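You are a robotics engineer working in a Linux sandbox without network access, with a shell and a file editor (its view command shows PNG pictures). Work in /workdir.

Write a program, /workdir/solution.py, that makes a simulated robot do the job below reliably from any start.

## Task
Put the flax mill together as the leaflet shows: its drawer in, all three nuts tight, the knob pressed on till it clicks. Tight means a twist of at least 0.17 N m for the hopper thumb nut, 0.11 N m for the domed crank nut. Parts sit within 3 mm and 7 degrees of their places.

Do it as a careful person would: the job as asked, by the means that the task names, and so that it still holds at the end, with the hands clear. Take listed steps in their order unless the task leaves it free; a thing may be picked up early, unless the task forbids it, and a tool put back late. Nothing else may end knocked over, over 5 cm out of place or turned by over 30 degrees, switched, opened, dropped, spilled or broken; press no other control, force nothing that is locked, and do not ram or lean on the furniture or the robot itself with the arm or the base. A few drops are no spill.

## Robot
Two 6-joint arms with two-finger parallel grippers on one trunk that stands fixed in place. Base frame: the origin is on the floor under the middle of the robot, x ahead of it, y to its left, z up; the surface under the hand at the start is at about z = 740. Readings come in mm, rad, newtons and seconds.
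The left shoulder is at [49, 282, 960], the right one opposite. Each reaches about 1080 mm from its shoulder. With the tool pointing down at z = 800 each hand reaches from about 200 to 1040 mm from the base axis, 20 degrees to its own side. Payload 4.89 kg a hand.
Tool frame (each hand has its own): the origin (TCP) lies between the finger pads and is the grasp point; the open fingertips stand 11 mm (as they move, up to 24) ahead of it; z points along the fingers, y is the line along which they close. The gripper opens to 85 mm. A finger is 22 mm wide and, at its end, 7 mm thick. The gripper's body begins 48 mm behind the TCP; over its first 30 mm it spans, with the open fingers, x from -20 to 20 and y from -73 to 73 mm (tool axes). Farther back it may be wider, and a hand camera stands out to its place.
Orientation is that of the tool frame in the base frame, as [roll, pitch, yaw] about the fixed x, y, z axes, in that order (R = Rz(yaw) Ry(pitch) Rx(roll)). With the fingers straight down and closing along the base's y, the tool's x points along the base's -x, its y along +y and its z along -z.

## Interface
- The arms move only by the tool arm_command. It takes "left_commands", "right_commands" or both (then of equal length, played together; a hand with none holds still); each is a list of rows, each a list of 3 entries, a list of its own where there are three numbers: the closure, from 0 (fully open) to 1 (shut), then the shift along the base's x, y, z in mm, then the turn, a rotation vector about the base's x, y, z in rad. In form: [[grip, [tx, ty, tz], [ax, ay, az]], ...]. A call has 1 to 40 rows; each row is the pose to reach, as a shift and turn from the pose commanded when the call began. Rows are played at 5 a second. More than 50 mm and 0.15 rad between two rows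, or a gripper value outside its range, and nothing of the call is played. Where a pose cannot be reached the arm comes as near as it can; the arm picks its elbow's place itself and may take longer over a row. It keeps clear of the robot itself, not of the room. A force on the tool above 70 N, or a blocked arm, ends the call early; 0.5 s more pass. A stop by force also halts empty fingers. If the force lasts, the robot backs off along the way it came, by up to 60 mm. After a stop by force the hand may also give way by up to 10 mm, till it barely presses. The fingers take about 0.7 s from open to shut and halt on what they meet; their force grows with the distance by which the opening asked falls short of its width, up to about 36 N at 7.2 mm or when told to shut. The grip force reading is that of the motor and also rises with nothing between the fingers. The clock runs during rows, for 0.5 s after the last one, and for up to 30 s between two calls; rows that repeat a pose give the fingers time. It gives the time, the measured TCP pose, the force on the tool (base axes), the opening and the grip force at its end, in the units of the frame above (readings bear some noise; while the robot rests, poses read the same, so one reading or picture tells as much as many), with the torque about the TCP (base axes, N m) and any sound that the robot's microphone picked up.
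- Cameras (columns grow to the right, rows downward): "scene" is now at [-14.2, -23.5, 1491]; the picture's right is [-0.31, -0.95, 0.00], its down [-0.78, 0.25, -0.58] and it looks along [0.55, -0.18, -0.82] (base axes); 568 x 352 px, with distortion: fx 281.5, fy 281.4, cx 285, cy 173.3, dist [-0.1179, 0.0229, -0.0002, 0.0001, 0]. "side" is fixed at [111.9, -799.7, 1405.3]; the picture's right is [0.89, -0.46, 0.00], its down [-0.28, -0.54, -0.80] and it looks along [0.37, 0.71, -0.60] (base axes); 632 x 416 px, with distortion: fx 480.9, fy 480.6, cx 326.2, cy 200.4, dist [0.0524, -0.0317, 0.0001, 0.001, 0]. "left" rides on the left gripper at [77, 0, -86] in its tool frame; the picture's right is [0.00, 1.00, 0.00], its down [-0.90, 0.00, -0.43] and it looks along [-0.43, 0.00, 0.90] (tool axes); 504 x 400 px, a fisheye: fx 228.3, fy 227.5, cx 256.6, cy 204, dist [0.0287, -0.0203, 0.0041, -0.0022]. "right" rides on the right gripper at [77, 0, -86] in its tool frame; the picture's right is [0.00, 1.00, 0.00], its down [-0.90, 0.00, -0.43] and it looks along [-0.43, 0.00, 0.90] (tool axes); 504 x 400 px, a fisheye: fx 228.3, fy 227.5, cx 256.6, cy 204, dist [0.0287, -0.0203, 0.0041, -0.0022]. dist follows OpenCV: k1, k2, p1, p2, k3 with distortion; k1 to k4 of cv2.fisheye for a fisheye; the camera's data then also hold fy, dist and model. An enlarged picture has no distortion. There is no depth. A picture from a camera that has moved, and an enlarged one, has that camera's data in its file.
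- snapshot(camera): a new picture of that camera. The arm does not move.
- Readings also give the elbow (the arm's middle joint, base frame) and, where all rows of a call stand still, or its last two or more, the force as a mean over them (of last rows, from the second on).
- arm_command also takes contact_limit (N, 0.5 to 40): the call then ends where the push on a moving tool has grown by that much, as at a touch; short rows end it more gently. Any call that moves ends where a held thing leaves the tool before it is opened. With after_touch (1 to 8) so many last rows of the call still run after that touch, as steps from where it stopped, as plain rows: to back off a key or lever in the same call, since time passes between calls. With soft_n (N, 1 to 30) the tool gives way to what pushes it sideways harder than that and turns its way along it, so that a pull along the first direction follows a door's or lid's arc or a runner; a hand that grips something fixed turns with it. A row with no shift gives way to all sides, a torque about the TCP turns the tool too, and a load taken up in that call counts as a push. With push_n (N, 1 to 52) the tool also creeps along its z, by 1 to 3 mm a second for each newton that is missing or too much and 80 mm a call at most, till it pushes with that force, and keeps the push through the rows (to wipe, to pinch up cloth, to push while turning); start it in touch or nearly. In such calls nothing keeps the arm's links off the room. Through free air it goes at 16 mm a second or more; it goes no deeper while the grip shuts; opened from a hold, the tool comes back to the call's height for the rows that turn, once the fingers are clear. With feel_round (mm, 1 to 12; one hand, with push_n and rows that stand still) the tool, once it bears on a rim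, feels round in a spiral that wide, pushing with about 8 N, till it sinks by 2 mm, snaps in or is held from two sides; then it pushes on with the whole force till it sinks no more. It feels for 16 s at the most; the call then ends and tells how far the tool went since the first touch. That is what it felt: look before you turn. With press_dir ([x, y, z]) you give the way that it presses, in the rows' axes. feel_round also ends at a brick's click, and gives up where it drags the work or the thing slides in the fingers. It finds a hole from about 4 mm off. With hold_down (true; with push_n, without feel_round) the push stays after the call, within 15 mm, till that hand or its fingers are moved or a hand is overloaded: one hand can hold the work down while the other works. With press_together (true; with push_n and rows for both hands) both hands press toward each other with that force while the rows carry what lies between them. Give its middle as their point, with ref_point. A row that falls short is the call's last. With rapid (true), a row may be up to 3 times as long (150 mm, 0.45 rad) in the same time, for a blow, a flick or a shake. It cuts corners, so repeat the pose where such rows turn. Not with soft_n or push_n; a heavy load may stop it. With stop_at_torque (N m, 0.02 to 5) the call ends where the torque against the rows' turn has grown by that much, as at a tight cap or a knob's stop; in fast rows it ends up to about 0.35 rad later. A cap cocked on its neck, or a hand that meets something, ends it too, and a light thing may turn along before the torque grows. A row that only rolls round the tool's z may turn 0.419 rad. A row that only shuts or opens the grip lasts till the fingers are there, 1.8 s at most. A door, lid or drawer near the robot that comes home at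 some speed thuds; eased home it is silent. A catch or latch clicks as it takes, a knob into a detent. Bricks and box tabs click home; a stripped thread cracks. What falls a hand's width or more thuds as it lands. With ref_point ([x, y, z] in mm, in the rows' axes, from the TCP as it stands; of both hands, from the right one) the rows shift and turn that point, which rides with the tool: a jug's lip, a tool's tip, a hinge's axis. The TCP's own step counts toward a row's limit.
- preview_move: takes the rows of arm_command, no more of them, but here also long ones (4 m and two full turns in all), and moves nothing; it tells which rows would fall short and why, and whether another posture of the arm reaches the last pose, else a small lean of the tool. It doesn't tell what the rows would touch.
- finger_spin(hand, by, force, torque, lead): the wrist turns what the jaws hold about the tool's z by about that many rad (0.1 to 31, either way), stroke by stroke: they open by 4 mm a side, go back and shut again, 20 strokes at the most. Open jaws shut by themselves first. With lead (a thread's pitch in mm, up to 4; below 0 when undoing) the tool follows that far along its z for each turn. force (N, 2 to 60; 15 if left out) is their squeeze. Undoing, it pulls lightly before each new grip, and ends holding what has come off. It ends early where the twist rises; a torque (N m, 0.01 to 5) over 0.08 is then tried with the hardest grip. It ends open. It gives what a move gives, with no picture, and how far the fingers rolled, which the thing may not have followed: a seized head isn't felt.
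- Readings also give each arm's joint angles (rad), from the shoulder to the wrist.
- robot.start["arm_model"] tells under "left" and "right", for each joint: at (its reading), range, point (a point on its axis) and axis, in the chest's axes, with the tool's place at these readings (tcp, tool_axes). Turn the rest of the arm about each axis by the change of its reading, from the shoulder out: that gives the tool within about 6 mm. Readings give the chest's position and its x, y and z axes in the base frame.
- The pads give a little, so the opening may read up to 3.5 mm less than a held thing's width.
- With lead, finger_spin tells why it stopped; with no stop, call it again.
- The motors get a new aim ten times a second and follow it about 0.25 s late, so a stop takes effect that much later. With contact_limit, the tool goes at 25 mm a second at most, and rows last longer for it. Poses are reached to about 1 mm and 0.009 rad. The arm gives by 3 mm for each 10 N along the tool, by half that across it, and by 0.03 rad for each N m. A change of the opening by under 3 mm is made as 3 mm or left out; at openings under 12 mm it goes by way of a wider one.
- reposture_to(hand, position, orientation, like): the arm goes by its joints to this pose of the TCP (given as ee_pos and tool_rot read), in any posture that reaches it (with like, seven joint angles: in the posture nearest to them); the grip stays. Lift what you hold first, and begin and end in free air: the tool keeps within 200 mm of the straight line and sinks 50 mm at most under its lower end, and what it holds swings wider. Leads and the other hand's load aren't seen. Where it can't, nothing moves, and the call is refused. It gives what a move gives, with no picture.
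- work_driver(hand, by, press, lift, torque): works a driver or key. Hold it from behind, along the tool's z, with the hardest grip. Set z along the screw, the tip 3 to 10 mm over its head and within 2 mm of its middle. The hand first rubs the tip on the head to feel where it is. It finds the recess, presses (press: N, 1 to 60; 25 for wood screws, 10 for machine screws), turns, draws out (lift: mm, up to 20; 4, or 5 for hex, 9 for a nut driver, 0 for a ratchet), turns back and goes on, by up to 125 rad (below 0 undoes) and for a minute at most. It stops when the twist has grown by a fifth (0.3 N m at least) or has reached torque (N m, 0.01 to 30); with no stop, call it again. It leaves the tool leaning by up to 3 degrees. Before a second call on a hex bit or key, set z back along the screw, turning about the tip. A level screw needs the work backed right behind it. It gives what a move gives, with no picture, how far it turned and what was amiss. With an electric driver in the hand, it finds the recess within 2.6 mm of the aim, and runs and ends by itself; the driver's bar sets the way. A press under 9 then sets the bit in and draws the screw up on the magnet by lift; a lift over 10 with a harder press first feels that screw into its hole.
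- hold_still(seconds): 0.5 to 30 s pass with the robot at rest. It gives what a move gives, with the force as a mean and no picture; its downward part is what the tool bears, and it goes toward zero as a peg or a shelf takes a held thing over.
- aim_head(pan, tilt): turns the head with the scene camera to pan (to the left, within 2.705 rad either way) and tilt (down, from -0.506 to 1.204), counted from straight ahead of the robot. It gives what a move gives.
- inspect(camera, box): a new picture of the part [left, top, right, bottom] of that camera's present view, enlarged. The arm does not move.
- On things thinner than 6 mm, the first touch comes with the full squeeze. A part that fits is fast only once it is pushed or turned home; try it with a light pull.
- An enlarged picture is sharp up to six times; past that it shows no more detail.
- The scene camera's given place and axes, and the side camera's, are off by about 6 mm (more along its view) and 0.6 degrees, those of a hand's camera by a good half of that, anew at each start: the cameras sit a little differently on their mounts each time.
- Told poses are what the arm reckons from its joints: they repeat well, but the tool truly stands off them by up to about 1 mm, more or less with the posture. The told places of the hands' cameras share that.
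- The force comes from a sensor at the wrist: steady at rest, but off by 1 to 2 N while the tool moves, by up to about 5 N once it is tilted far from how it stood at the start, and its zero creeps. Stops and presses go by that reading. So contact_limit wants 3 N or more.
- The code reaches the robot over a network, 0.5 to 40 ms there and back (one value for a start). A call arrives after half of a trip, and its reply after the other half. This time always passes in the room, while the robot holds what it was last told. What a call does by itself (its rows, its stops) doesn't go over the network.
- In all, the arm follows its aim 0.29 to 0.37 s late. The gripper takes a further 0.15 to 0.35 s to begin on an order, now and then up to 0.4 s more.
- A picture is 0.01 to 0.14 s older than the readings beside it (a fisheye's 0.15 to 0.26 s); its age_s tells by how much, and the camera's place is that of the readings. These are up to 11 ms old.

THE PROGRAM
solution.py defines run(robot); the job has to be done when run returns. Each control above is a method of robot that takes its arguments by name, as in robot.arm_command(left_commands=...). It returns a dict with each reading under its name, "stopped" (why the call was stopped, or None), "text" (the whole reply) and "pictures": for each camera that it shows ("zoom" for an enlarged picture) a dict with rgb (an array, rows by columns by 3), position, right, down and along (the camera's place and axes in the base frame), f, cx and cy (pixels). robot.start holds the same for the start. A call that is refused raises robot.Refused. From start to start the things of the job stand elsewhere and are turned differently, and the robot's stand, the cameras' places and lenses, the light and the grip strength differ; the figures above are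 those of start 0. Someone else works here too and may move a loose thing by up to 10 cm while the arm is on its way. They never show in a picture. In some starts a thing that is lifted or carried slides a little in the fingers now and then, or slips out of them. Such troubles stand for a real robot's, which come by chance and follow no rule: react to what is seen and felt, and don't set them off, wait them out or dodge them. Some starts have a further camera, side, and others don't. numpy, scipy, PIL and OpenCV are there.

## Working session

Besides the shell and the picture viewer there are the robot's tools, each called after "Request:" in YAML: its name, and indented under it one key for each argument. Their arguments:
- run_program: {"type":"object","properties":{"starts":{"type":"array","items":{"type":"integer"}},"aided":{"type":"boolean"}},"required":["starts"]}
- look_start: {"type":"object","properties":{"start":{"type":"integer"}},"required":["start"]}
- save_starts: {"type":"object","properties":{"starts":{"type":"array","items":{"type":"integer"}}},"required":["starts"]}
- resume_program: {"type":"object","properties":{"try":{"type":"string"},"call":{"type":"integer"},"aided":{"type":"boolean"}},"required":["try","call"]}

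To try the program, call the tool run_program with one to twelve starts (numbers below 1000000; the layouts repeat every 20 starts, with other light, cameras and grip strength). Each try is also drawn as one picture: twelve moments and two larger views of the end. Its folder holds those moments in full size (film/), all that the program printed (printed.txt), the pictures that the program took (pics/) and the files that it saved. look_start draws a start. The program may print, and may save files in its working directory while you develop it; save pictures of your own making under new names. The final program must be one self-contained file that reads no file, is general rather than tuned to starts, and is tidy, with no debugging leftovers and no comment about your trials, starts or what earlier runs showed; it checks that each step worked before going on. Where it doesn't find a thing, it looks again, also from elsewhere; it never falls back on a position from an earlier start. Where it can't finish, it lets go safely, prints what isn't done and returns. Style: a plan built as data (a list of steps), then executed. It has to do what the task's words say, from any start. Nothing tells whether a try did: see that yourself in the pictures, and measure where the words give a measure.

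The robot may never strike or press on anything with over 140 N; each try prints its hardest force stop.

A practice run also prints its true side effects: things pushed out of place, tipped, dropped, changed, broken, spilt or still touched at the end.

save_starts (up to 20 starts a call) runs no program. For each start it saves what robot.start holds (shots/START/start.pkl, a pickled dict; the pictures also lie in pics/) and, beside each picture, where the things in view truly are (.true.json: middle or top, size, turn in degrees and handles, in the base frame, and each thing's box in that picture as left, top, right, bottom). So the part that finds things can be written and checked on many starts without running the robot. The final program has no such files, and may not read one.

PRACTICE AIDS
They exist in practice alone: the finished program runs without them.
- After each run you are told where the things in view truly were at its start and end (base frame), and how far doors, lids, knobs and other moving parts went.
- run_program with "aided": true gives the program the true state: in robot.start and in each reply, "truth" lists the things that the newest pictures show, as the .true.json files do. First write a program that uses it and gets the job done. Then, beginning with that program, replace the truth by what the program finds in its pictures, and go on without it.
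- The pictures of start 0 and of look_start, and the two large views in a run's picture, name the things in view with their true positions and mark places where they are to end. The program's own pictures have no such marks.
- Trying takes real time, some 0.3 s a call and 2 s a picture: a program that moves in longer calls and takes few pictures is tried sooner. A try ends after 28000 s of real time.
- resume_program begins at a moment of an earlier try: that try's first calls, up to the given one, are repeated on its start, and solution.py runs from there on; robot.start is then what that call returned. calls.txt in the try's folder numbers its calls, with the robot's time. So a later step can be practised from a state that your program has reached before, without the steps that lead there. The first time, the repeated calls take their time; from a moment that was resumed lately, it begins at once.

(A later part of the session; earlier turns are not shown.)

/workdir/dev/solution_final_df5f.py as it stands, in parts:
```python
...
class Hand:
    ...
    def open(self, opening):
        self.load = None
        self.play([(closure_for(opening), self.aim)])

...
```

View /workdir/runs/053_start1027/film.png

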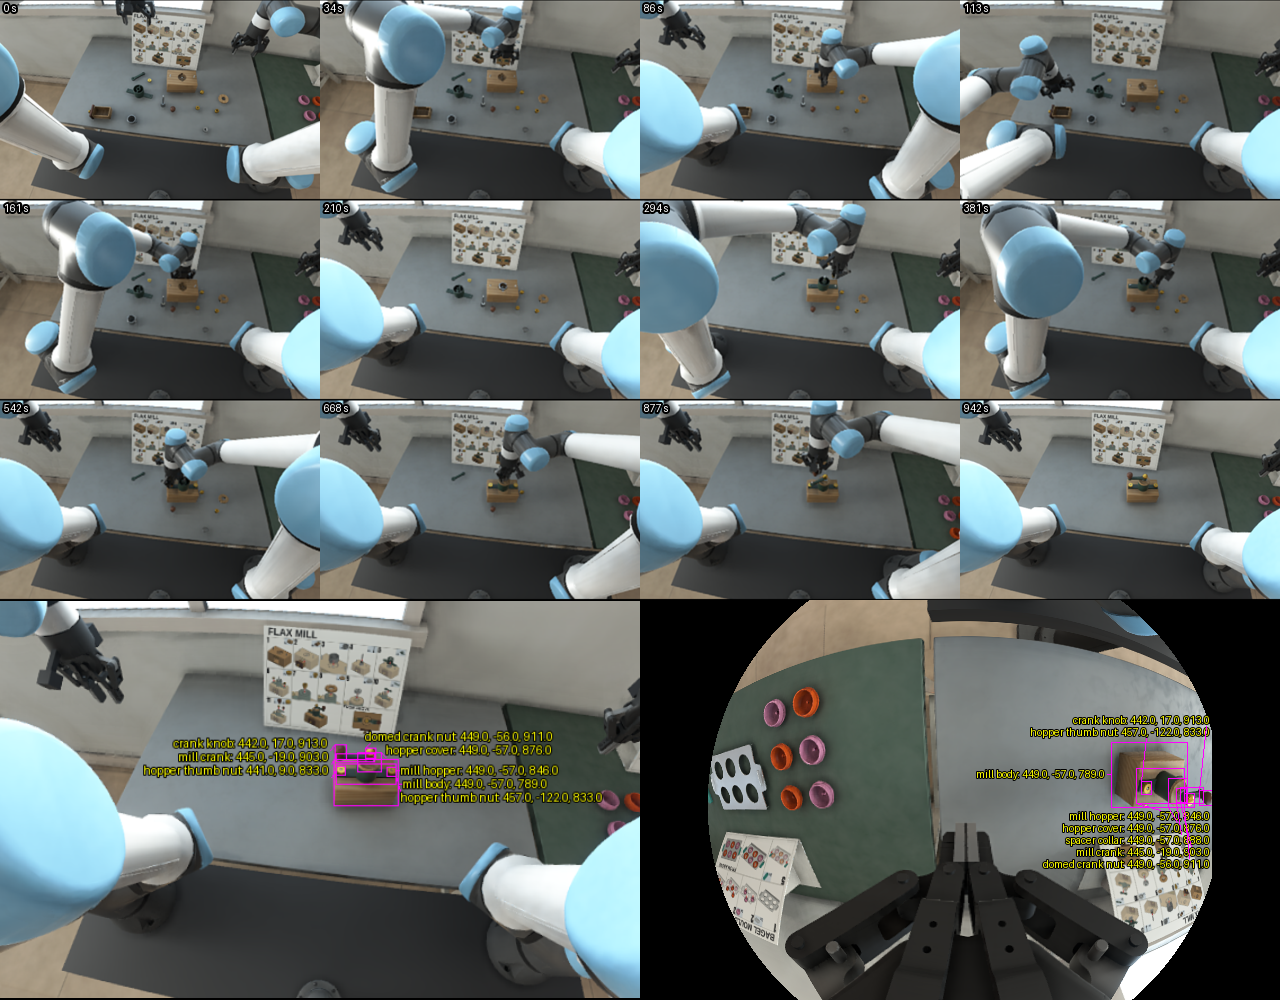

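```bash
cd /workdir && cat src/f_job.py | head -420
```

```text
# ---------------------------------------------------------------- the assembly

@dataclass(frozen=True)
class Seat:
    """Where a part goes: its place in the body's frame, the part that takes it, how far above that
    place it may first touch, and the twists that may help it in. A kept part stays in the fingers."""
    place: tuple
    host: str
    lead: float
    twists: tuple = ()
    kept: bool = False


CRANK_HEIGHT, KNOB_ON_CRANK = 152.5, (CRANK_ARM, 0, 9.7)
SEATS = {
    'ring': Seat((0, 0, 68), 'body', 12, twists=(0.07, -0.07)),
    'spindle': Seat((0, 0, 68), 'body', 22),
    'hopper': Seat((0, 0, 80), 'body', 92),
    'thumb nut': Seat((STUDS[0], 0, 92), 'body', 7, kept=True),
    'second thumb nut': Seat((STUDS[1], 0, 92), 'body', 7, kept=True),
    'bush': Seat((0, 0, 121), 'spindle', 51),
    'cover': Seat((0, 0, 132), 'bush', 40),
    'collar': Seat((0, 0, 142), 'spindle', 30),
    'crank': Seat((0, 0, CRANK_HEIGHT), 'spindle', 19.5, twists=(0.25, -0.25, 0.5, -0.5, 0.75)),
    'domed nut': Seat((0, 0, 168), 'spindle', 4, kept=True),
    'knob': Seat((CRANK_ARM, 0, 163), 'crank', 14.5, kept=True),
}
# How far a fitted part may stand turned, and its play along and about its own axes.
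HOST_PLAY = {
    'spindle': (0, (0.3, 0.3, 0, 0.015, 0.015, 0.03)),
    'bush': (0, (1, 1, 0, 0, 0, 0)),
    'crank': (0.35, (0.4, 0.4, 0.3, 0.02, 0.02, 0.1)),
}
# The drawer in the body's frame: about to enter its slot, and all the way in.
MOUTH, HOME = shift(y=-144, z=12.8), shift(y=-52, z=12)
# The crank is loose on its square: how far it hangs down when bare, under its nut, and when pressed.
DROOP_BARE, DROOP_HELD, DROOP_PRESSED = 0.22, 0.06, 0.18


class Job(Bench):

    def __init__(self, robot):
        super().__init__(robot)
        self.drawer, self.crank, self.knob = (self.things[name] for name in ('drawer', 'crank', 'knob'))
        self.turner = None

    def get_bearings(self):
        """Finds the body, calibrates both cameras on it, tells its front from its back, finds the rest."""
        self.body.frame = None
        views = self.overlook(self.INNER)
        if not self.find_mill(views):
            raise Trouble('the body is not to be seen')
        front, back = sum(self.set_up_camera(hand) for hand in self.hands)
        if abs(front - back) < 0.1:
            raise Trouble('the slot is not to be seen')
        self.body.frame = self.body.frame @ turn(z=pi * (back > front))
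        self.look_round(views)

    def taker(self, thing, *places):
        return self.turner if self.turner and thing.kind == 'domed nut' else self.hand_for(*places)

    def fetch(self, thing, goal, merit):
        """Picks a thing up with a hand that also reaches the goal; gives that hand."""
        for _ in range(8):
            if thing.frame is None:
                raise Trouble(f'the {thing.kind} is not to be seen')
            hand = self.taker(thing, thing.middle, goal)
            if thing.fallen or max(hand.strain(thing.middle), hand.strain(goal)) > hand.REACH:
                self.move_aside(thing)
            elif self.pick(self.use(hand), thing, lambda hold: merit(hand, hold)):
                return hand
        raise Trouble(f'the {thing.kind} could not be picked up')

    def nearest_hand(self, thing):
        return self.use(min(self.hands, key=lambda hand: apart(hand.tool, thing.frame)))

    def take_hold(self, thing):
        """Has a hand hold the body or a part that is on it; gives that hand."""
        for hand in self.hands:
            if hand.load is thing:
                return hand
        hand = self.use(self.taker(thing, thing.middle))
        grasp = self.grasp_for(hand, thing)
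        if not grasp:
            raise Trouble(f'there is no room for the fingers at the {thing.kind}')
        tool, opening = grasp
        offside = inv(thing.frame) @ tool
        self.travel(hand, self.above(hand, tool) @ shift(-35), opening)
        self.sight_mill(hand)
        hand.move(self.above(hand, thing.frame @ offside), shift(z=25) @ thing.frame @ offside)
        self.grab(hand, thing, thing.frame @ offside)
        return hand

    # ---- the drawer

    def setback(self):
        """How far the body has to go backward for the drawer to come in past the leaflet."""
        for back in range(0, 181, 5):
            frame = self.body.frame @ shift(y=back)
            past_leaflet = clearance([(LANE, frame)], self.leaflet_bodies()) > (12 if back else 5)
            if past_leaflet and apply(frame, [0, -133, 0])[0] > 240:
                return back
        raise Trouble('there is no room for the drawer in front of the body')

    def keep_clear(self):
        """The room that loose things must stay out of: the drawer's way in, and the body's way back."""
        if self.drawer.fitted:
            return []
        back = self.setback()
        frames = [self.body.frame @ shift(y=y) for y in np.linspace(0, back, 3)]
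        return [(LANE, frames[-1])] + [(self.body.shape, frame) for frame in frames if back]

    def make_room(self):
        for _ in range(20):
            room = self.keep_clear()
            in_the_way = [t for t in self.loose() if t.frame is not None
                          and clearance([(t.shape, t.frame)], room[t is self.drawer:]) < 6]
            if in_the_way:
                self.move_aside(max(in_the_way, key=lambda t: t.top))
            elif self.setback():
                self.draw_body_back()
            else:
                return
        raise Trouble('the way to the slot stays blocked')

    def draw_body_back(self):
        """Takes the body by the wall of its pocket and slides it backward."""
        hand = self.take_hold(self.body)
        hand.move(self.body.frame @ shift(y=self.setback()) @ inv(hand.hold), contact_limit=25)
        self.release(hand, 8)
        self.body.settle()
        hand.move(self.above(hand, hand.aim), rest=2)
        self.sight_mill(hand)

    def drawer_out(self):
        """How far the drawer stands out of its home."""
        return -(inv(self.body.frame @ HOME) @ self.drawer.frame)[1, 3]

    def start_drawer(self):
        def merit(hand, hold):
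            tool = self.body.frame @ shift(y=-4) @ MOUTH @ inv(hold)
            fits = hand.can_work_at(tool) and clearance(gripper(tool, 70), self.bodies(self.drawer)) > 4
            return 6 * (hold[0, 1] < 0) if fits else -np.inf

        def before_slot(x, y, z):
            return self.body.frame @ shift(x, y, z) @ MOUTH @ inv(hand.hold)

        self.make_room()
        hand = self.fetch(self.drawer, (self.body.frame @ MOUTH)[:3, 3], merit)
        self.inspect_host(hand, self.body, self.body.frame @ shift(y=-4) @ MOUTH)
        self.travel(hand, before_slot(0, -7, 75), rest=0)
        if hand.move(before_slot(0, -7, 0), contact_limit=4, rest=2):
            raise Trouble('something lies in front of the slot')
        for x, z in ((0, 0), (0, 1.2), (0, -1), (1.2, 0), (-1.2, 0), (0, 2.4)):
            self.sight_load(hand)
            hand.move(before_slot(x, -3, z), before_slot(x, 56, z), contact_limit=6)
            if self.drawer_out() < 47:
                self.release(hand, 14)
                self.drawer.frame, self.drawer.fitted = self.body.frame @ shift(y=-self.drawer_out()) @ HOME, True
                return
            hand.move(before_slot(x, -7, z), rest=2)
        raise Trouble('the drawer does not go into the slot')

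    def push_drawer_home(self):
        """Pushes on the drawer's brass pull with shut fingers."""
        def pusher(out, yaw):
            return self.body.frame @ HOME @ pose([0, -out - 39, 12 + fingertip(0)], yaw) @ DOWN

        def merit(yaw):
            tool = pusher(start, yaw)
            return 9 * hand.can_turn_to(tool) + clearance(gripper(tool, 0), self.bodies(), 5) + yaw / 6

        hand, start = self.nearest_hand(self.drawer), self.drawer_out() + 7
        yaw = max((-pi / 2, pi / 2), key=merit)
        self.travel(hand, self.above(hand, pusher(start, yaw)), rest=0)
        hand.open(0)
        hand.move(shift(z=25) @ pusher(start, yaw))
        if hand.move(pusher(start, yaw), contact_limit=5):
            raise Trouble('something lies in front of the drawer')
        hand.move(pusher(-3, yaw), contact_limit=5)
        out = max((inv(self.body.frame) @ (pusher(0, yaw) - hand.tool))[1, 3], 0)
        self.drawer.frame = self.body.frame @ shift(y=-out) @ HOME
        hand.move(pusher(out + 5, yaw), self.above(hand, pusher(out + 28, yaw)), rest=2)
        hand.open(60)
        view = self.sight_mill(hand)
        self.drawer.frame = match([view], self.drawer.shape, self.drawer.frame, 6, 0, self.bodies(self.drawer))[1]
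        if self.drawer_out() > 1.8:
            raise Trouble('the drawer is not home yet')
        self.drawer.frame = self.body.frame @ HOME

    # ---- parts that go on from above

    def inspect_host(self, hand, host, seat):
        """Brings the load over its seat, a little to one side, and measures the mill and the host."""
        def outlook(offset):
            tool = hover @ shift(*offset)
            eye, gap = (tool @ LENS)[:3, 3], clearance(hand.bodies(tool), self.bodies())
            if gap < 8 or not hand.can_turn_to(tool) or hand.strain(wrist_point(tool)) > most:
                return -1
            points = apply(host.frame, host.shape.edges(apply(inv(host.frame), eye))[0][:, 0])
            seen = visible(points, eye, hand.hiders(tool) + self.bodies())
            return np.sqrt(seen @ (1 + 3 * (points[:, 2] > host.top - 12))) * (1 - norm(offset) / 400)

        hover = self.above(hand, seat @ inv(hand.hold))
        most = max(hand.REACH, hand.strain(wrist_point(hover)))
        offsets = product((-150, -80, -35, 0, 30), (0, 50, -50, 110, -110))
        self.travel(hand, hover @ shift(*max(offsets, key=outlook)))
        view, shape = self.sight_mill(hand), host.shape
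        if host is self.body:
            self.mill_is_at(refine([view], shape, host.frame, (1, 1, 0, 0, 0, 0.02), FINE, self.bodies(host)))
        else:
            swing, play = HOST_PLAY[host.kind]
            view = hand.look(apply(host.frame, [*shape.middle[:2], shape.high[2] - 10]), shape.radius + 10)
            frame = match([view], shape, host.frame, 1.5, swing, self.bodies(host), pivot=(0, 0, 0))[1]
            host.frame = refine([view], shape, frame, play, FINE, self.bodies(host))

    def seats(self, thing, seat):
        """The upright poses in which a part may sit on its seat."""
        host, period = self.things[seat.host], thing.shape.period
        place = apply(self.body.frame, seat.place)
        if thing is self.knob:
            place = apply(host.frame, [CRANK_ARM, 0, host.shape.high[2]]) - [0, 0, seat.lead]
        elif host is not self.body:
            place[:2] = apply(host.frame, [0, 0, host.shape.high[2]])[:2]
        if thing is self.crank:
            return [pose(place, self.crank_bearing() + wrap(yaw_of(host.frame) - self.crank_bearing(), pi / 2))]
        first = self.crank_bearing() if thing.kind == 'spindle' else yaw_of(self.body.frame)
        return [pose(place, first + yaw) for yaw in np.arange(0, 2 * pi - 0.01, period or pi / 12)]

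    def put_on(self, name):
        def rating(hand, hold, frame):
            tool = frame @ inv(hold)
            if not hand.can_turn_to(tool):
                return -np.inf
            gap = clearance(gripper(tool, GRIPS[thing.kind].width + 10), self.bodies(thing, host), 6)
            return gap - 0.5 * abs(hand.wrist(tool) - (hand.wrist(hand.tool) if hand.load else 0))

        def merit(hand, hold):
            return max(rating(hand, hold, frame) for frame in self.seats(thing, seat)) if thing.shape.period else 0

        thing, seat = self.things[name], SEATS[name]
        host, first = self.things[seat.host], self.seats(thing, seat)[0]
        if thing.fallen and self.is_seated(self.use(self.hand_for(first[:3, 3])), thing, first):
            return
        hand = self.fetch(thing, first[:3, 3], merit)
        if thing.kind in NUTS:
            start = self.stroke(hand, thing, first)[0] - 0.15
            goal = min(self.seats(thing, seat), key=lambda frame: abs(hand.wrist(frame @ inv(hand.hold)) - start))
        else:
            goal = max(self.seats(thing, seat), key=lambda frame: rating(hand, hand.hold, frame))
        for _ in range(3):
            self.inspect_host(hand, host, goal)
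            goal = min(self.seats(thing, seat), key=lambda frame: abs(wrap(yaw_of(frame) - yaw_of(goal))))
            if self.lower(hand, goal, seat):
                thing.fitted = True
                return seat.kept or self.leave(hand, pose(goal[:3, 3], yaw_of(thing.frame)))
        raise Trouble(f'the {name} does not go down to its place')

    def lower(self, hand, goal, seat):
        """Lowers the load onto its seat, feeling for it if need be; tells whether it got all the way down.

        A load that seems to stop at a wrong height but does not lift off again is on its seat all the same."""
        def tool(z, yaw=0.0):
            return shift(z=z) @ goal @ turn(z=yaw) @ inv(hand.hold)

        def height():
            return (hand.load.frame - goal)[2, 3]

        hand.move(tool(max(height() - 2, seat.lead + 9)), tool(seat.lead + 9), rest=6)
        hand.tare = hand.force
        self.sight_load(hand)
        hand.move(tool(seat.lead + 3), tool(-3), contact_limit=5)
        for yaw in seat.twists:
            if height() > 2:
                hand.move(shift(z=2) @ hand.aim, tool(height() + 2, yaw))
                hand.move(tool(-3, yaw), contact_limit=5)
        if height() > 2:
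            hand.move(hand.aim, rest=2, push_n=6, feel_round=3)
            hand.rise(-height() - 3, contact_limit=5)
        error, is_nut = height(), hand.load.kind in NUTS
        if (abs(error) if is_nut else error) > 2 and hand.feels_caught(1.2 if is_nut else 6):
            hand.hold = inv(hand.tool) @ shift(z=-error) @ hand.load.frame
            hand.move(tool(-3), contact_limit=5)
        return height() < 2

    def leave(self, hand, frame):
        """Lets go of a part that is on its seat, and makes sure that it stays there."""
        thing = hand.load
        self.release(hand)
        if not self.is_seated(hand, thing, frame):
            raise Trouble(f'the {thing.kind} is not to be seen in its place')

    def is_seated(self, hand, thing, frame):
        """Looks for a part in a pose on the mill, from two sides if need be; notes it as fitted if it is there."""
        elsewhere, eyes = None if thing.fitted else thing.frame, []
        thing.frame = self.crank_pose(yaw_of(frame), DROOP_BARE) if thing is self.crank else frame
        for _ in range(2):
            self.travel(hand, self.vantage(hand, thing, eyes))
            view = hand.look(thing.middle, max(thing.shape.radius, thing.shape.high[2] * 0.35) + 10)
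            score, seen = match([view], thing.shape, thing.frame, 2.5, 0.25, self.bodies(thing), pivot=(0, 0, 0))
            thing.fitted, thing.fallen = score > FOUND, score <= FOUND
            if thing.fitted:
                thing.frame = self.crank_pose(yaw_of(seen), DROOP_BARE) if thing is self.crank else frame
                return True
            eyes.append(view.eye)
        thing.frame = elsewhere
        return False

    # ---- nuts

    def crank_bearing(self):
        """Where the crank is to point: at the hand that will hold it while the other turns the domed nut."""
        def bearing(turner):
            x, y = self.other(turner).base - self.body.middle[:2]
            return np.arctan2(y, x)

        def strain(turner):
            nut = self.things['domed nut']
            to_nut = 0 if nut.frame is None else min(turner.strain(nut.middle), turner.REACH)
            return max(self.other(turner).strain(wrist_point(self.fork(bearing(turner)))),
                       turner.strain(self.body.middle), to_nut)

        self.turner = self.turner or min(self.hands, key=strain)
        return bearing(self.turner)

    def crank_pose(self, yaw, droop):
        hub = pose(apply(self.body.frame, [0, 0, CRANK_HEIGHT]), yaw)
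        return hub @ shift(11.5) @ turn(y=droop) @ shift(-11.5)

    def fork(self, yaw):
        """The tool pose at which open fingers stand on both sides of the end of a crank at a bearing."""
        return self.crank_pose(yaw, 0) @ pose([66, 0, -6.5], pi) @ DOWN @ turn(y=-0.68) @ shift(z=-23)

    def stroke(self, hand, nut, frame):
        """The wrist angles from which and to which a hand can turn a nut clockwise without touching."""
        grip = GRIPS[nut.kind]
        tool = shift(*frame[:3, 3]) @ shift(z=-Screwing.DEPTH) @ grip.tools()[0]
        if nut.kind == 'domed nut':
            others = gripper(self.fork(yaw_of(self.crank.frame)), 36) + self.bodies(*self.fitted())
        else:
            others = self.bodies(nut, self.body)
        wrists = np.arange(-hand.WRIST_RANGE + 0.1, hand.WRIST_RANGE - 0.05, 0.06)
        free = [clearance(gripper(turn_about(tool, w - hand.wrist(tool)), grip.width + 8), others, 4) > 1.5
                for w in wrists]
        bounds = np.flatnonzero(np.diff(np.r_[0, free, 0])).reshape(-1, 2)
        first, last = max(bounds, key=lambda b: b[1] - b[0], default=(0, 0))
        if last - first < 12:
            raise Trouble(f'there is no room to turn the {nut.kind}')
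        return wrists[last - 1], wrists[first]

    def hold_nut(self, name):
        """Has a hand hold a nut on its thread, starting it anew if it has come off; gives that hand."""
        if not self.things[name].fitted:
            self.put_on(name)
        return self.take_hold(self.things[name])

    def tighten(self, name, twist):
        hand, nut = self.hold_nut(name), self.things[name]
        Screwing(hand, nut, *self.stroke(hand, nut, nut.frame)).run(twist)

    def tighten_on_crank(self, name, twist):
        """Tightens a nut on the spindle while the other hand keeps the crank from going round."""
        blocker, fork = self.other(self.hold_nut(name)), self.fork(yaw_of(self.crank.frame))
        self.travel(blocker, fork @ shift(z=-70), 36, rest=0)
        try:
            if blocker.move(fork, contact_limit=6):
                raise Trouble('the fingers do not get round the crank')
            self.tighten(name, twist)
        finally:
            blocker.move(fork @ shift(z=-70), contact_limit=15)
        self.crank.frame = self.crank_pose(yaw_of(self.crank.frame), DROOP_HELD)

    # ---- the knob

    def crank_is_at(self, bearing):
        """Notes how far the crank, with the knob on its pin, stands turned from the body's length."""
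        yaw = yaw_of(self.body.frame) + bearing
        self.crank.frame = self.crank_pose(yaw, DROOP_HELD)
        self.knob.frame = self.crank.frame @ pose(KNOB_ON_CRANK, yaw_of(self.knob.frame) - yaw)

    def swing_crank(self):
        """Leads the crank round by its knob till it lies along the body."""
        def bearing():
            x, y, _ = apply(inv(self.body.frame), self.knob.frame[:3, 3])
            return np.arctan2(y, x)

        hand, rows = self.take_hold(self.knob), []
        for angle in np.linspace(bearing(), 0, int(abs(bearing()) / 0.12) + 2):
            self.crank_is_at(angle)
            rows.append((hand.closure, self.knob.frame @ inv(hand.hold)))
        hand.play(rows + rows[-1:], contact_limit=10)
        self.release(hand)
        self.crank_is_at(bearing())
        if abs(bearing()) > 0.05:
            raise Trouble('the crank does not follow')

    def press_on(self, thing, axis, most, enough=lambda: False):
        """Presses on a part with shut fingers, a little more each time up to a force, and eases off.

        The fingers give way to whatever does not push along the axis."""
        hand = self.nearest_hand(thing)
        top = apply(thing.frame, [0, 0, thing.shape.high[2]])
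        tool = pose(top + [0, 0, fingertip(0)], yaw_of(hand.tool)) @ DOWN
        self.travel(hand, shift(z=16) @ tool, rest=0)
        hand.open(0)
        hand.tare = hand.force
        if not hand.move(shift(z=-14) @ tool, contact_limit=3):
            raise Trouble(f'the fingers do not meet the {thing.kind}')
        for _ in range(30):
            push = hand.force - hand.tare
            if not enough() and push[2] < most:
                aside = np.clip(Hand.GIVE * (push - push @ axis * axis)[:2], -0.6, 0.6)
                hand.move(shift(*aside, -1.5) @ hand.aim, contact_limit=30)
        hand.play([(hand.closure, shift(z=z) @ hand.aim) for z in np.cumsum(np.linspace(0.4, 1.6, 22))])

    def holds_fast(self, thing):
        hand = self.take_hold(thing)
        tool, fast = hand.aim, hand.feels_caught(1.4)
```

```bash
cd /workdir && cat src/f_job.py | tail -n +421
```

```text
        hand.move(tool, contact_limit=5)
        self.release(hand)
        return fast

    def press_knob(self):
        def clicked():
            return any(sound in hand.heard for hand in self.hands for sound in ('snap', 'click'))

        if not clicked():
            self.press_on(self.knob, self.crank_pose(yaw_of(self.crank.frame), DROOP_PRESSED)[:3, 2], 40, clicked)
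        if not (clicked() or self.holds_fast(self.knob)):
            raise Trouble('the knob did not click')

    def level_crank(self):
        """A press on the knob leaves the crank hanging low; a light one on the nut brings it back up."""
        self.press_on(self.things['domed nut'], self.body.frame[:3, 2], 7)

    # ---- ending and beginning again

    def finish(self):
        hand = self.nearest_hand(self.knob)
        hand.move(self.above(hand, hand.aim), rest=2)
        self.sight_mill(hand)
        self.park(hand)

    def let_go(self):
        """Opens fingers that are shut on the mill or on something stuck, lifts the hands, puts loads down."""
        for hand in self.hands:
            clamped = hand.opening > 3 and hand.closure > closure_for(hand.opening - 3)
            if hand.load.fitted if hand.load else clamped:
                self.release(hand)
            if hand.load and hand.move(self.above(hand, hand.aim), contact_limit=8):
                hand.load.fallen = True
                self.release(hand)
            hand.move(self.above(hand, hand.aim), contact_limit=30)
            self.come_up(hand)
        for hand in self.hands:
            if hand.load:
                hand.load.fallen = True
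                self.put_down(self.use(hand))

    def start_afresh(self, attempt):
        """Frees the hands and looks where everything is now, the more thoroughly the later the attempt."""
        self.let_go()
        if attempt % 3 == 0:
            for thing in self.loose():
                thing.frame = None
        if self.body.frame is not None:
            self.look_round(self.overlook(self.INNER + self.OUTER * (attempt > 1)))

    def withdraw(self):
        for action in (self.let_go, *(partial(self.park, hand) for hand in self.hands)):
            with suppress(Trouble, self.refusal):
                action()


class Screwing:
    """Turns a nut down its thread, stroke by stroke, between two angles of the wrist."""

    PITCH, DEPTH, MOST_TURNS = 1.0, 6.0, 10

    def __init__(self, hand, nut, start, end):
        self.hand, self.nut, self.start, self.end = hand, nut, start, end
        self.width = GRIPS[nut.kind].width
        self.shut, self.open = closure_for(self.width - 8), closure_for(self.width + 7.5)
        self.turns, self.no_twist = 0.0, 0.0

    def left(self, tool):
        return self.hand.wrist(tool) - self.end

    def roll(self, rows, closure, angle):
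        """Adds rows that turn the hand clockwise by an angle; shut fingers follow the thread down."""
        n = int(abs(angle) / Hand.ROW_ROLL) + 1
        turns = angle / (2 * pi) * (closure != self.open)
        sink = turns * self.PITCH * ((self.nut.frame - rows[-1][1] @ self.hand.hold)[2, 3] < self.DEPTH)
        for _ in range(n):
            rows.append((closure, rows[-1][1] @ shift(z=sink / n) @ turn(z=angle / n)))
        self.turns += turns

    def regrip(self, rows):
        rows.append((self.open, rows[-1][1]))
        self.roll(rows, self.open, self.hand.wrist(rows[-1][1]) - self.start)
        rows.append((self.shut, rows[-1][1]))

    def catch_thread(self):
        """Makes the first stroke about the nut's axis, and then brings the hand onto that axis."""
        hand, axis = self.hand, self.hand.hold[:3, 3]
        hand.move(shift(z=-0.3) @ turn_about(hand.aim, -np.clip(self.left(hand.aim), 0, 2), axis), stop_at_torque=0.12)
        hand.open(self.width + 7.5)
        hand.move(shift(*(apply(hand.aim, axis) - hand.aim[:3, 3])[:2]) @ hand.aim, rest=3)
        self.no_twist = hand.torque[2]

    def spin(self):
        """Makes a few quick strokes; tells whether the twist rose."""
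        hand = self.hand
        rows = [(self.open, shift(*np.clip(Hand.GIVE * hand.force[:2], -1, 1)) @ hand.aim)]
        while len(rows) + 2 * (self.start - self.end) / Hand.ROW_ROLL + 4 < Hand.ROWS or len(rows) == 1:
            self.regrip(rows)
            self.roll(rows, self.shut, self.left(rows[-1][1]))
        return hand.play(rows, stop_at_torque=0.11)

    def pull_tight(self, twist):
        """Goes on in short steps, feeling the twist after each; tells whether the nut is tight.

        It aims well above the twist wanted; a little above will do where the fingers slip before that."""
        hand, felt = self.hand, [0.0]
        while len(felt) < (30 if max(felt) > 0.1 else 9):
            rows = [(1.0, hand.aim)]
            if len(felt) == 1 or self.left(hand.aim) < 0.1:
                self.regrip(rows)
                del rows[0]
            self.roll(rows, 1.0, 0.05 if felt[-1] > twist - 0.08 else 0.1)
            hand.play(rows)
            felt.append(hand.torque[2] - self.no_twist)
            if sum(f > twist + 0.05 for f in felt) == 2:
                return True
        return sum(f > twist + 0.015 for f in felt) >= 3

    def run(self, twist):
        self.catch_thread()
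        while not ((self.spin() or self.turns > self.MOST_TURNS) and self.pull_tight(twist)):
            if self.hand.opening < self.width - 4:
                self.nut.lose()
                raise Trouble(f'the {self.nut.kind} has come off')
            if self.turns > self.MOST_TURNS + 2 or 'crack' in self.hand.heard:
                raise Trouble(f'the {self.nut.kind} does not get tight')
        self.hand.open(self.width + 9)
        self.nut.frame = shift(z=-self.DEPTH) @ self.nut.frame


# ---------------------------------------------------------------- the plan

@dataclass(frozen=True)
class Step:
    what: str
    action: object
    details: tuple = ()


PLAN = [
    Step('find the parts', Job.get_bearings),
    Step('start the drawer in its slot', Job.start_drawer),
    Step('push the drawer home', Job.push_drawer_home),
    Step('seat the burr ring', Job.put_on, ('ring',)),
    Step('stand the spindle in the ring', Job.put_on, ('spindle',)),
    Step('put the hopper on', Job.put_on, ('hopper',)),
    Step('start the first thumb nut', Job.put_on, ('thumb nut',)),
    Step('tighten the first thumb nut', Job.tighten, ('thumb nut', 0.17)),
    Step('start the second thumb nut', Job.put_on, ('second thumb nut',)),
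    Step('tighten the second thumb nut', Job.tighten, ('second thumb nut', 0.17)),
    Step('put the flanged bush in', Job.put_on, ('bush',)),
    Step('put the cover on', Job.put_on, ('cover',)),
    Step('put the spacer collar on', Job.put_on, ('collar',)),
    Step('put the crank on', Job.put_on, ('crank',)),
    Step('start the domed nut', Job.put_on, ('domed nut',)),
    Step('tighten the domed nut', Job.tighten_on_crank, ('domed nut', 0.11)),
    Step('set the knob on its pin', Job.put_on, ('knob',)),
    Step('swing the crank to where the leaflet shows it', Job.swing_crank),
    Step('press the knob till it clicks', Job.press_knob),
    Step('level the crank', Job.level_crank),
    Step('take the hands away', Job.finish),
]
ATTEMPTS = 9


def run(robot):
    job = Job(robot)
    for k, step in enumerate(PLAN):
        for attempt in range(ATTEMPTS):
            try:
                if attempt:
                    job.start_afresh(attempt)
                step.action(job, *step.details)
                print(f'Done: {step.what}.')
                break
            except (Trouble, robot.Refused) as trouble:
                print(f'Trying to {step.what}: {trouble}.')
        else:
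            job.withdraw()
            print('Not done: ' + '; '.join(s.what for s in PLAN[k:]) + '.')
            return
```

```bash
cd /workdir && ls runs/053_start1032 && ls runs/053_start1032/pics | head -100 | tr '\n' ' ' && echo && sed -n 1,75p runs/053_start1032/calls.txt | cut -c1-200
```

```text
calls.txt
film
film.png
pics
printed.txt
solution.py
000_left.json 000_left.png 000_right.json 000_right.png 000_scene.json 000_scene.png 000_side.json 000_side.png 005_zoom.json 005_zoom.png 006_zoom.json 006_zoom.png 007_zoom.json 007_zoom.png 008_zoom.json 008_zoom.png 009_zoom.json 009_zoom.png 010_zoom.json 010_zoom.png 011_zoom.json 011_zoom.png 012_zoom.json 012_zoom.png 018_zoom.json 018_zoom.png 019_zoom.json 019_zoom.png 020_zoom.json 020_zoom.png 021_zoom.json 021_zoom.png 022_zoom.json 022_zoom.png 023_zoom.json 023_zoom.png 024_zoom.json 024_zoom.png 025_zoom.json 025_zoom.png 031_zoom.json 031_zoom.png 035_zoom.json 035_zoom.png 038_zoom.json 038_zoom.png 042_zoom.json 042_zoom.png 048_zoom.json 048_zoom.png 051_zoom.json 051_zoom.png 055_zoom.json 055_zoom.png 059_zoom.json 059_zoom.png 066_zoom.json 066_zoom.png 069_zoom.json 069_zoom.png 093_zoom.json 093_zoom.png 094_zoom.json 094_zoom.png 095_zoom.json 095_zoom.png 096_zoom.json 096_zoom.png 097_zoom.json 097_zoom.png 098_zoom.json 098_zoom.png 099_zoom.json 099_zoom.png 100_zoom.json 100_zoom.png 105_zoom.json 105_zoom.png 106_zoom.json 106_zoom.png 107_zoom.json 107_zoom.png 108_zoom.json 108_zoom.png 109_zoom.json 109_zoom.png 110_zoom.json 110_zoom.png 111_zoom.json 111_zoom.png 112_zoom.json 112_zoom.png 118_zoom.json 118_zoom.png 122_zoom.json 122_zoom.png 126_zoom.json 126_zoom.png 129_zoom.json 129_zoom.png 
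1 0.1 s preview_move
2 2.3 s arm_command
3 2.3 s preview_move
4 4.7 s arm_command
5 4.7 s inspect
6 4.8 s inspect
7 4.8 s inspect
8 4.8 s inspect
9 4.8 s inspect
10 4.8 s inspect
11 4.9 s inspect
12 4.9 s inspect
13 4.9 s preview_move
14 7.3 s arm_command
15 7.4 s preview_move
16 9.8 s arm_command
17 9.8 s inspect
18 9.8 s inspect
19 9.8 s inspect
20 9.9 s inspect
21 9.9 s inspect
22 9.9 s inspect
23 9.9 s inspect
24 10.0 s inspect
25 19.8 s preview_move
26 22.6 s arm_command
27 22.6 s preview_move
28 24.6 s arm_command
29 24.6 s inspect
30 24.6 s preview_move
31 26.5 s arm_command
32 26.5 s inspect
33 26.5 s preview_move
34 29.4 s arm_command
35 29.4 s inspect
36 29.4 s preview_move
37 34.8 s arm_command
38 34.9 s inspect
39 37.4 s preview_move
40 40.8 s arm_command
41 40.8 s preview_move
42 43.9 s arm_command
43 43.9 s inspect
44 43.9 s preview_move
45 45.8 s arm_command
46 45.8 s inspect
47 45.8 s preview_move
48 49.6 s arm_command
49 49.6 s inspect
50 49.7 s preview_move
51 55.1 s arm_command
52 55.1 s inspect
53 81.6 s preview_move
54 85.0 s arm_command
55 85.1 s preview_move
56 87.8 s arm_command
57 87.8 s inspect
58 87.9 s preview_move
59 92.7 s arm_command
60 92.7 s inspect
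61 101.8 s preview_move
62 101.9 s preview_move
63 106.3 s arm_command
64 106.3 s preview_move
65 109.2 s arm_command
66 110.4 s arm_command
67 111.8 s arm_command
68 111.8 s preview_move
69 117.0 s arm_command
70 117.0 s preview_move
71 117.9 s arm_command
72 117.9 s preview_move
73 118.7 s arm_command
74 118.7 s preview_move
75 119.5 s arm_command
```

```bash
cd /workdir && cat src/d_hand.py
```

```text
# ---------------------------------------------------------------- a hand

class Trouble(Exception):
    """Something went wrong that another attempt may mend."""


def rotation_between(start, end):
    return Rotation.from_matrix(end[:3, :3] @ start[:3, :3].T).as_rotvec()


def between(start, end, share):
    rot = turn(*share * rotation_between(start, end)) @ start
    return pose(start[:3, 3] + share * (end - start)[:3, 3], rot=rot[:3, :3])


def closure_for(opening):
    return 1 - np.clip(opening, 0, 85) / 85


def gripper(tool, opening):
    """The (shape, pose) pairs of the fingers and the wrist."""
    return [(fingers(round(opening)), tool), (WRIST, tool)]


def lowest(bodies):
    return min(apply(frame, shape.points)[:, 2].min() for shape, frame in bodies)


def wrist_point(tool):
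    return apply(tool, [0, 0, -242])


class Hand:
    """One arm. Its tool is the pose that it reads, its aim the pose that it was last told.

    Its load's pose is kept in the tool's frame as the hold, and in the camera's as pictured."""

    ROW_SHIFT, ROW_TURN, ROW_ROLL, ROWS = 48.0, 0.145, 0.41, 40
    WRIST_RANGE, WRIST_OFFSET, WRIST_LINK, LOWER_ARM, UPPER_ARM = 2.95, 134.0, 100.0, 391.0, 423.0
    NEAREST, NEAREST_TO_OTHER, REACH = 268.0, 340.0, 860.0
    GIVE = 0.1  # mm for each newton, where the hand yields to a push from the side

    def __init__(self, robot, side):
        self.robot, self.side, self.sign = robot, side, 1 if side == 'left' else -1
        self.base = np.array(robot.start['arm_model'][side]['point'][0][:2], float)
        self.shoulder = np.r_[self.base, robot.start['chest position'][2]]
        self.lens = robot.start['pictures'][side]
        self.camera = Camera()
        self.load, self.hold, self.load_width, self.closure = None, None, 0.0, 0.0
        self.pictured, self.pictured_score, self.heard = None, 0.0, ''
        self.read(robot.start)
        self.aim, self.tare = self.tool, self.force

    def read(self, reply):
        def reading(name):
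            return np.array(reply[f'{self.side}_{name}'], float)

        self.tool = pose(reading('ee_pos'), rot=Rotation.from_euler('xyz', reading('tool_rot')).as_matrix())
        self.opening, self.force, self.torque = float(reading('opening')), reading('ft_force'), reading('torque')
        self.stopped = reply['stopped']
        self.heard += str(reply.get('heard') or '')

    def strain(self, place):
        """How awkward it is to have the wrist over a place; over REACH if too far, too high or too near a shoulder."""
        own, other = norm(place[:2] - self.base), norm(place[:2] - self.base * [1, -1])
        stretch = max(place[2] - self.shoulder[2], 180) ** 2 / 1500 - 22
        return max(own + stretch, self.REACH + 6 * max(self.NEAREST - own, self.NEAREST_TO_OTHER - other))

    def heading(self, tool):
        """The bearing of the plane in which the arm stands for a pose."""
        x, y = wrist_point(tool)[:2] - self.base
        return np.arctan2(y, x) + self.sign * np.arcsin(min(self.WRIST_OFFSET / np.hypot(x, y), 1))

    def wrist(self, tool):
        """How far the last joint stands from the middle of its range, anticlockwise from above."""
        x, y, _ = np.cross(turn(z=self.heading(tool))[:3, 1], tool[:3, 2]) @ tool[:3, :3]
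        return np.arctan2(y, x)

    def can_turn_to(self, tool):
        return abs(self.wrist(tool)) < self.WRIST_RANGE

    def can_work_at(self, tool):
        return self.can_turn_to(tool) and self.strain(wrist_point(tool)) <= self.REACH

    def limbs(self, tool, opening):
        """The (shape, pose) pairs of the fingers, the wrist and the forearm for a tool pose."""
        plane = turn(z=self.heading(tool))
        link = self.WRIST_LINK * unit(np.cross(plane[:3, 1], tool[:3, 2]))
        joint = wrist_point(tool) + link + self.sign * self.WRIST_OFFSET * plane[:3, 1]
        ray, a, b = self.shoulder - joint, self.LOWER_ARM, self.UPPER_ARM
        bend = np.arccos(min((ray @ ray + a * a - b * b) / (2 * norm(ray) * a), 1))
        forearm = shift(*joint) @ plane @ turn(y=np.arcsin(unit(ray)[2]) + bend) @ turn(x=pi * (self.sign < 0))
        return gripper(tool, opening) + [(FOREARM, forearm)]

    def carrying(self, tool):
        return [(self.load.shape, tool @ self.hold)] if self.load else []

    def bodies(self, tool):
        return self.limbs(tool, self.opening) + self.carrying(tool)

    def hiders(self, tool, with_load=True):
        """What of the hand and its load stands in its camera's view."""
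        return gripper(tool, self.opening)[:1] + self.carrying(tool) * with_load

    def lifted(self, tool, height):
        """A pose raised, if need be, till all of the hand and its load is over a height."""
        return shift(z=max(0, height - lowest(self.bodies(tool)))) @ tool

    def way(self, start, end):
        """Poses a row apart along a straight line, the wrist turning within its range."""
        swing = self.wrist(end) - self.wrist(start) + wrap(self.heading(end) - self.heading(start))
        swing += wrap(yaw_of(end) - yaw_of(start) - swing)
        unswung = turn_about(end, -swing)
        angle = abs(swing) + norm(rotation_between(start, unswung))
        n = int(max(norm((end - start)[:3, 3]) / self.ROW_SHIFT, angle / self.ROW_TURN)) + 1
        return [turn_about(between(start, unswung, share), share * swing) for share in np.arange(1, n + 1) / n]

    def commands(self, rows):
        """Rows as the robot takes them, their turns running on past a half turn without a jump."""
        commands, last = [], np.zeros(3)
        for closure, tool in rows:
            short = rotation_between(self.aim, tool)
            last = min(short, short - 2 * pi * unit(short), key=lambda v: norm(v - last))
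            commands.append([float(closure), (tool - self.aim)[:3, 3].tolist(), last.tolist()])
        return {f'{self.side}_commands': commands}

    def reaches(self, *poses):
        """Whether the arm could go through the poses; it does not move."""
        ways = [self.way(start, end) for start, end in zip([self.aim, *poses], poses)]
        rows = [(self.closure, tool) for way in ways for tool in way[::-4][::-1]]
        return 'short' not in self.robot.preview_move(**self.commands(rows))['text']

    def play(self, rows, **options):
        """Plays (closure, pose) rows until they end or are stopped; tells whether they were stopped."""
        for k in range(0, len(rows), self.ROWS):
            batch = rows[k:k + self.ROWS]
            self.read(self.robot.arm_command(**self.commands(batch), **options))
            self.closure, goal = batch[-1]
            if self.stopped or 'push_n' in options:
                self.aim = self.tool
                break
            in_touch = norm(self.force) > 5
            astray = norm((goal - self.tool)[:3, 3]) > 4 + 0.3 * norm(self.force)
            self.aim = between(goal, self.tool, 1 if astray else 0 if in_touch else 0.3)
        if self.load:
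            self.load.frame = self.tool @ self.hold
        return bool(self.stopped)

    def is_at(self, tool):
        return norm((tool - self.tool)[:3, 3]) < 4 and norm(rotation_between(self.tool, tool)) < 0.05

    def move(self, *poses, opening=None, rest=0, **options):
        """Goes through the poses; tells whether a limit among the options stopped the hand."""
        if not self.reaches(*poses):
            raise Trouble(f'the way is out of the {self.side} arm\'s reach')
        path = []
        for start, end in zip([self.aim, *poses], poses):
            path += path[-1:] * 2 + self.way(start, end)
        closure = self.closure if opening is None else closure_for(opening)
        stopped = self.play([(closure, tool) for tool in path + path[-1:] * rest], **options)
        if not (options or stopped or self.is_at(poses[-1])):
            stopped = self.play([(closure, tool) for tool in self.way(self.aim, poses[-1])])
        if self.load and self.opening < self.load_width - 3:
            lost, self.load = self.load, None
            if not lost.fitted:
                lost.lose()
            raise Trouble(f'the {lost.kind} has left the fingers')
        if not options and (stopped or not self.is_at(poses[-1])):
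            raise Trouble(f'the {self.side} hand did not get there: {self.stopped or "out of reach"}')
        return stopped

    def rise(self, height, **options):
        return self.move(shift(z=height) @ self.aim, **options)

    def feels_caught(self, force):
        """Lifts the load slowly, too little to draw it off a pin; tells whether that takes more than a force."""
        rows = [(self.closure, shift(z=min(z, 10)) @ self.aim) for z in range(1, 19)]
        return self.play(rows, contact_limit=force + 3.5) or (self.tare - self.force)[2] > force

    def open(self, opening):
        self.load = None
        self.play([(closure_for(opening), self.aim)])

    def pictures(self, boxes, with_load=True):
        shots = [self.robot.inspect(camera=self.side, box=[int(b) for b in box])['pictures']['zoom'] for box in boxes]
        return View(self.camera, shots, self.hiders(self.tool, with_load))

    def look(self, centre, radius, with_load=True):
        """An enlarged view of what lies within a radius of a point."""
        x, y, z = apply(inv(self.tool @ LENS @ self.camera.mount), centre)
        f, size = self.lens['f'], np.array(self.lens['rgb'].shape[1::-1])
        half = np.clip(f * np.arctan(radius / norm([x, y, z])), 42, 150)
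        pixel = f * np.arctan2(np.hypot(x, y), z) * unit(np.array([x, y])) + [self.lens['cx'], self.lens['cy']]
        pixel = np.clip(pixel, half, size - half)
        return self.pictures([np.r_[pixel - half, pixel + half]], with_load)
```

```bash
cd /workdir && sed -n 76,135p runs/053_start1032/calls.txt | grep -v preview | tr '\n' ';' ; echo; python3 - <<'E'
from PIL import Image
import glob
fs=['066','069','118','122','126','129']
ims=[Image.open(f'runs/053_start1032/pics/{f}_zoom.png').convert('RGB').resize((400,400)) for f in fs]
W=Image.new('RGB',(1200,800))
for k,i in enumerate(ims): W.paste(i,(400*(k%3),400*(k//3)))
W.save('dev/m_1032.png')
E
```

```text
77 122.8 s arm_command;79 126.1 s arm_command;80 126.1 s inspect;81 126.1 s inspect;82 126.1 s inspect;83 126.1 s inspect;84 126.2 s inspect;85 126.2 s inspect;86 126.2 s inspect;87 126.2 s inspect;89 128.7 s arm_command;91 131.1 s arm_command;92 131.1 s inspect;93 131.2 s inspect;94 131.2 s inspect;95 131.2 s inspect;96 131.2 s inspect;97 131.3 s inspect;98 131.3 s inspect;99 131.3 s inspect;101 164.0 s arm_command;103 166.7 s arm_command;104 166.7 s inspect;106 171.6 s arm_command;107 171.6 s inspect;109 202.9 s arm_command;110 202.9 s inspect;112 207.8 s arm_command;113 207.8 s inspect;116 221.1 s arm_command;118 223.9 s arm_command;119 226.2 s arm_command;120 227.0 s arm_command;123 235.8 s arm_command;125 237.4 s arm_command;126 238.7 s arm_command;128 240.1 s arm_command;131 248.3 s arm_command;132 248.3 s inspect;135 251.2 s arm_command;
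```

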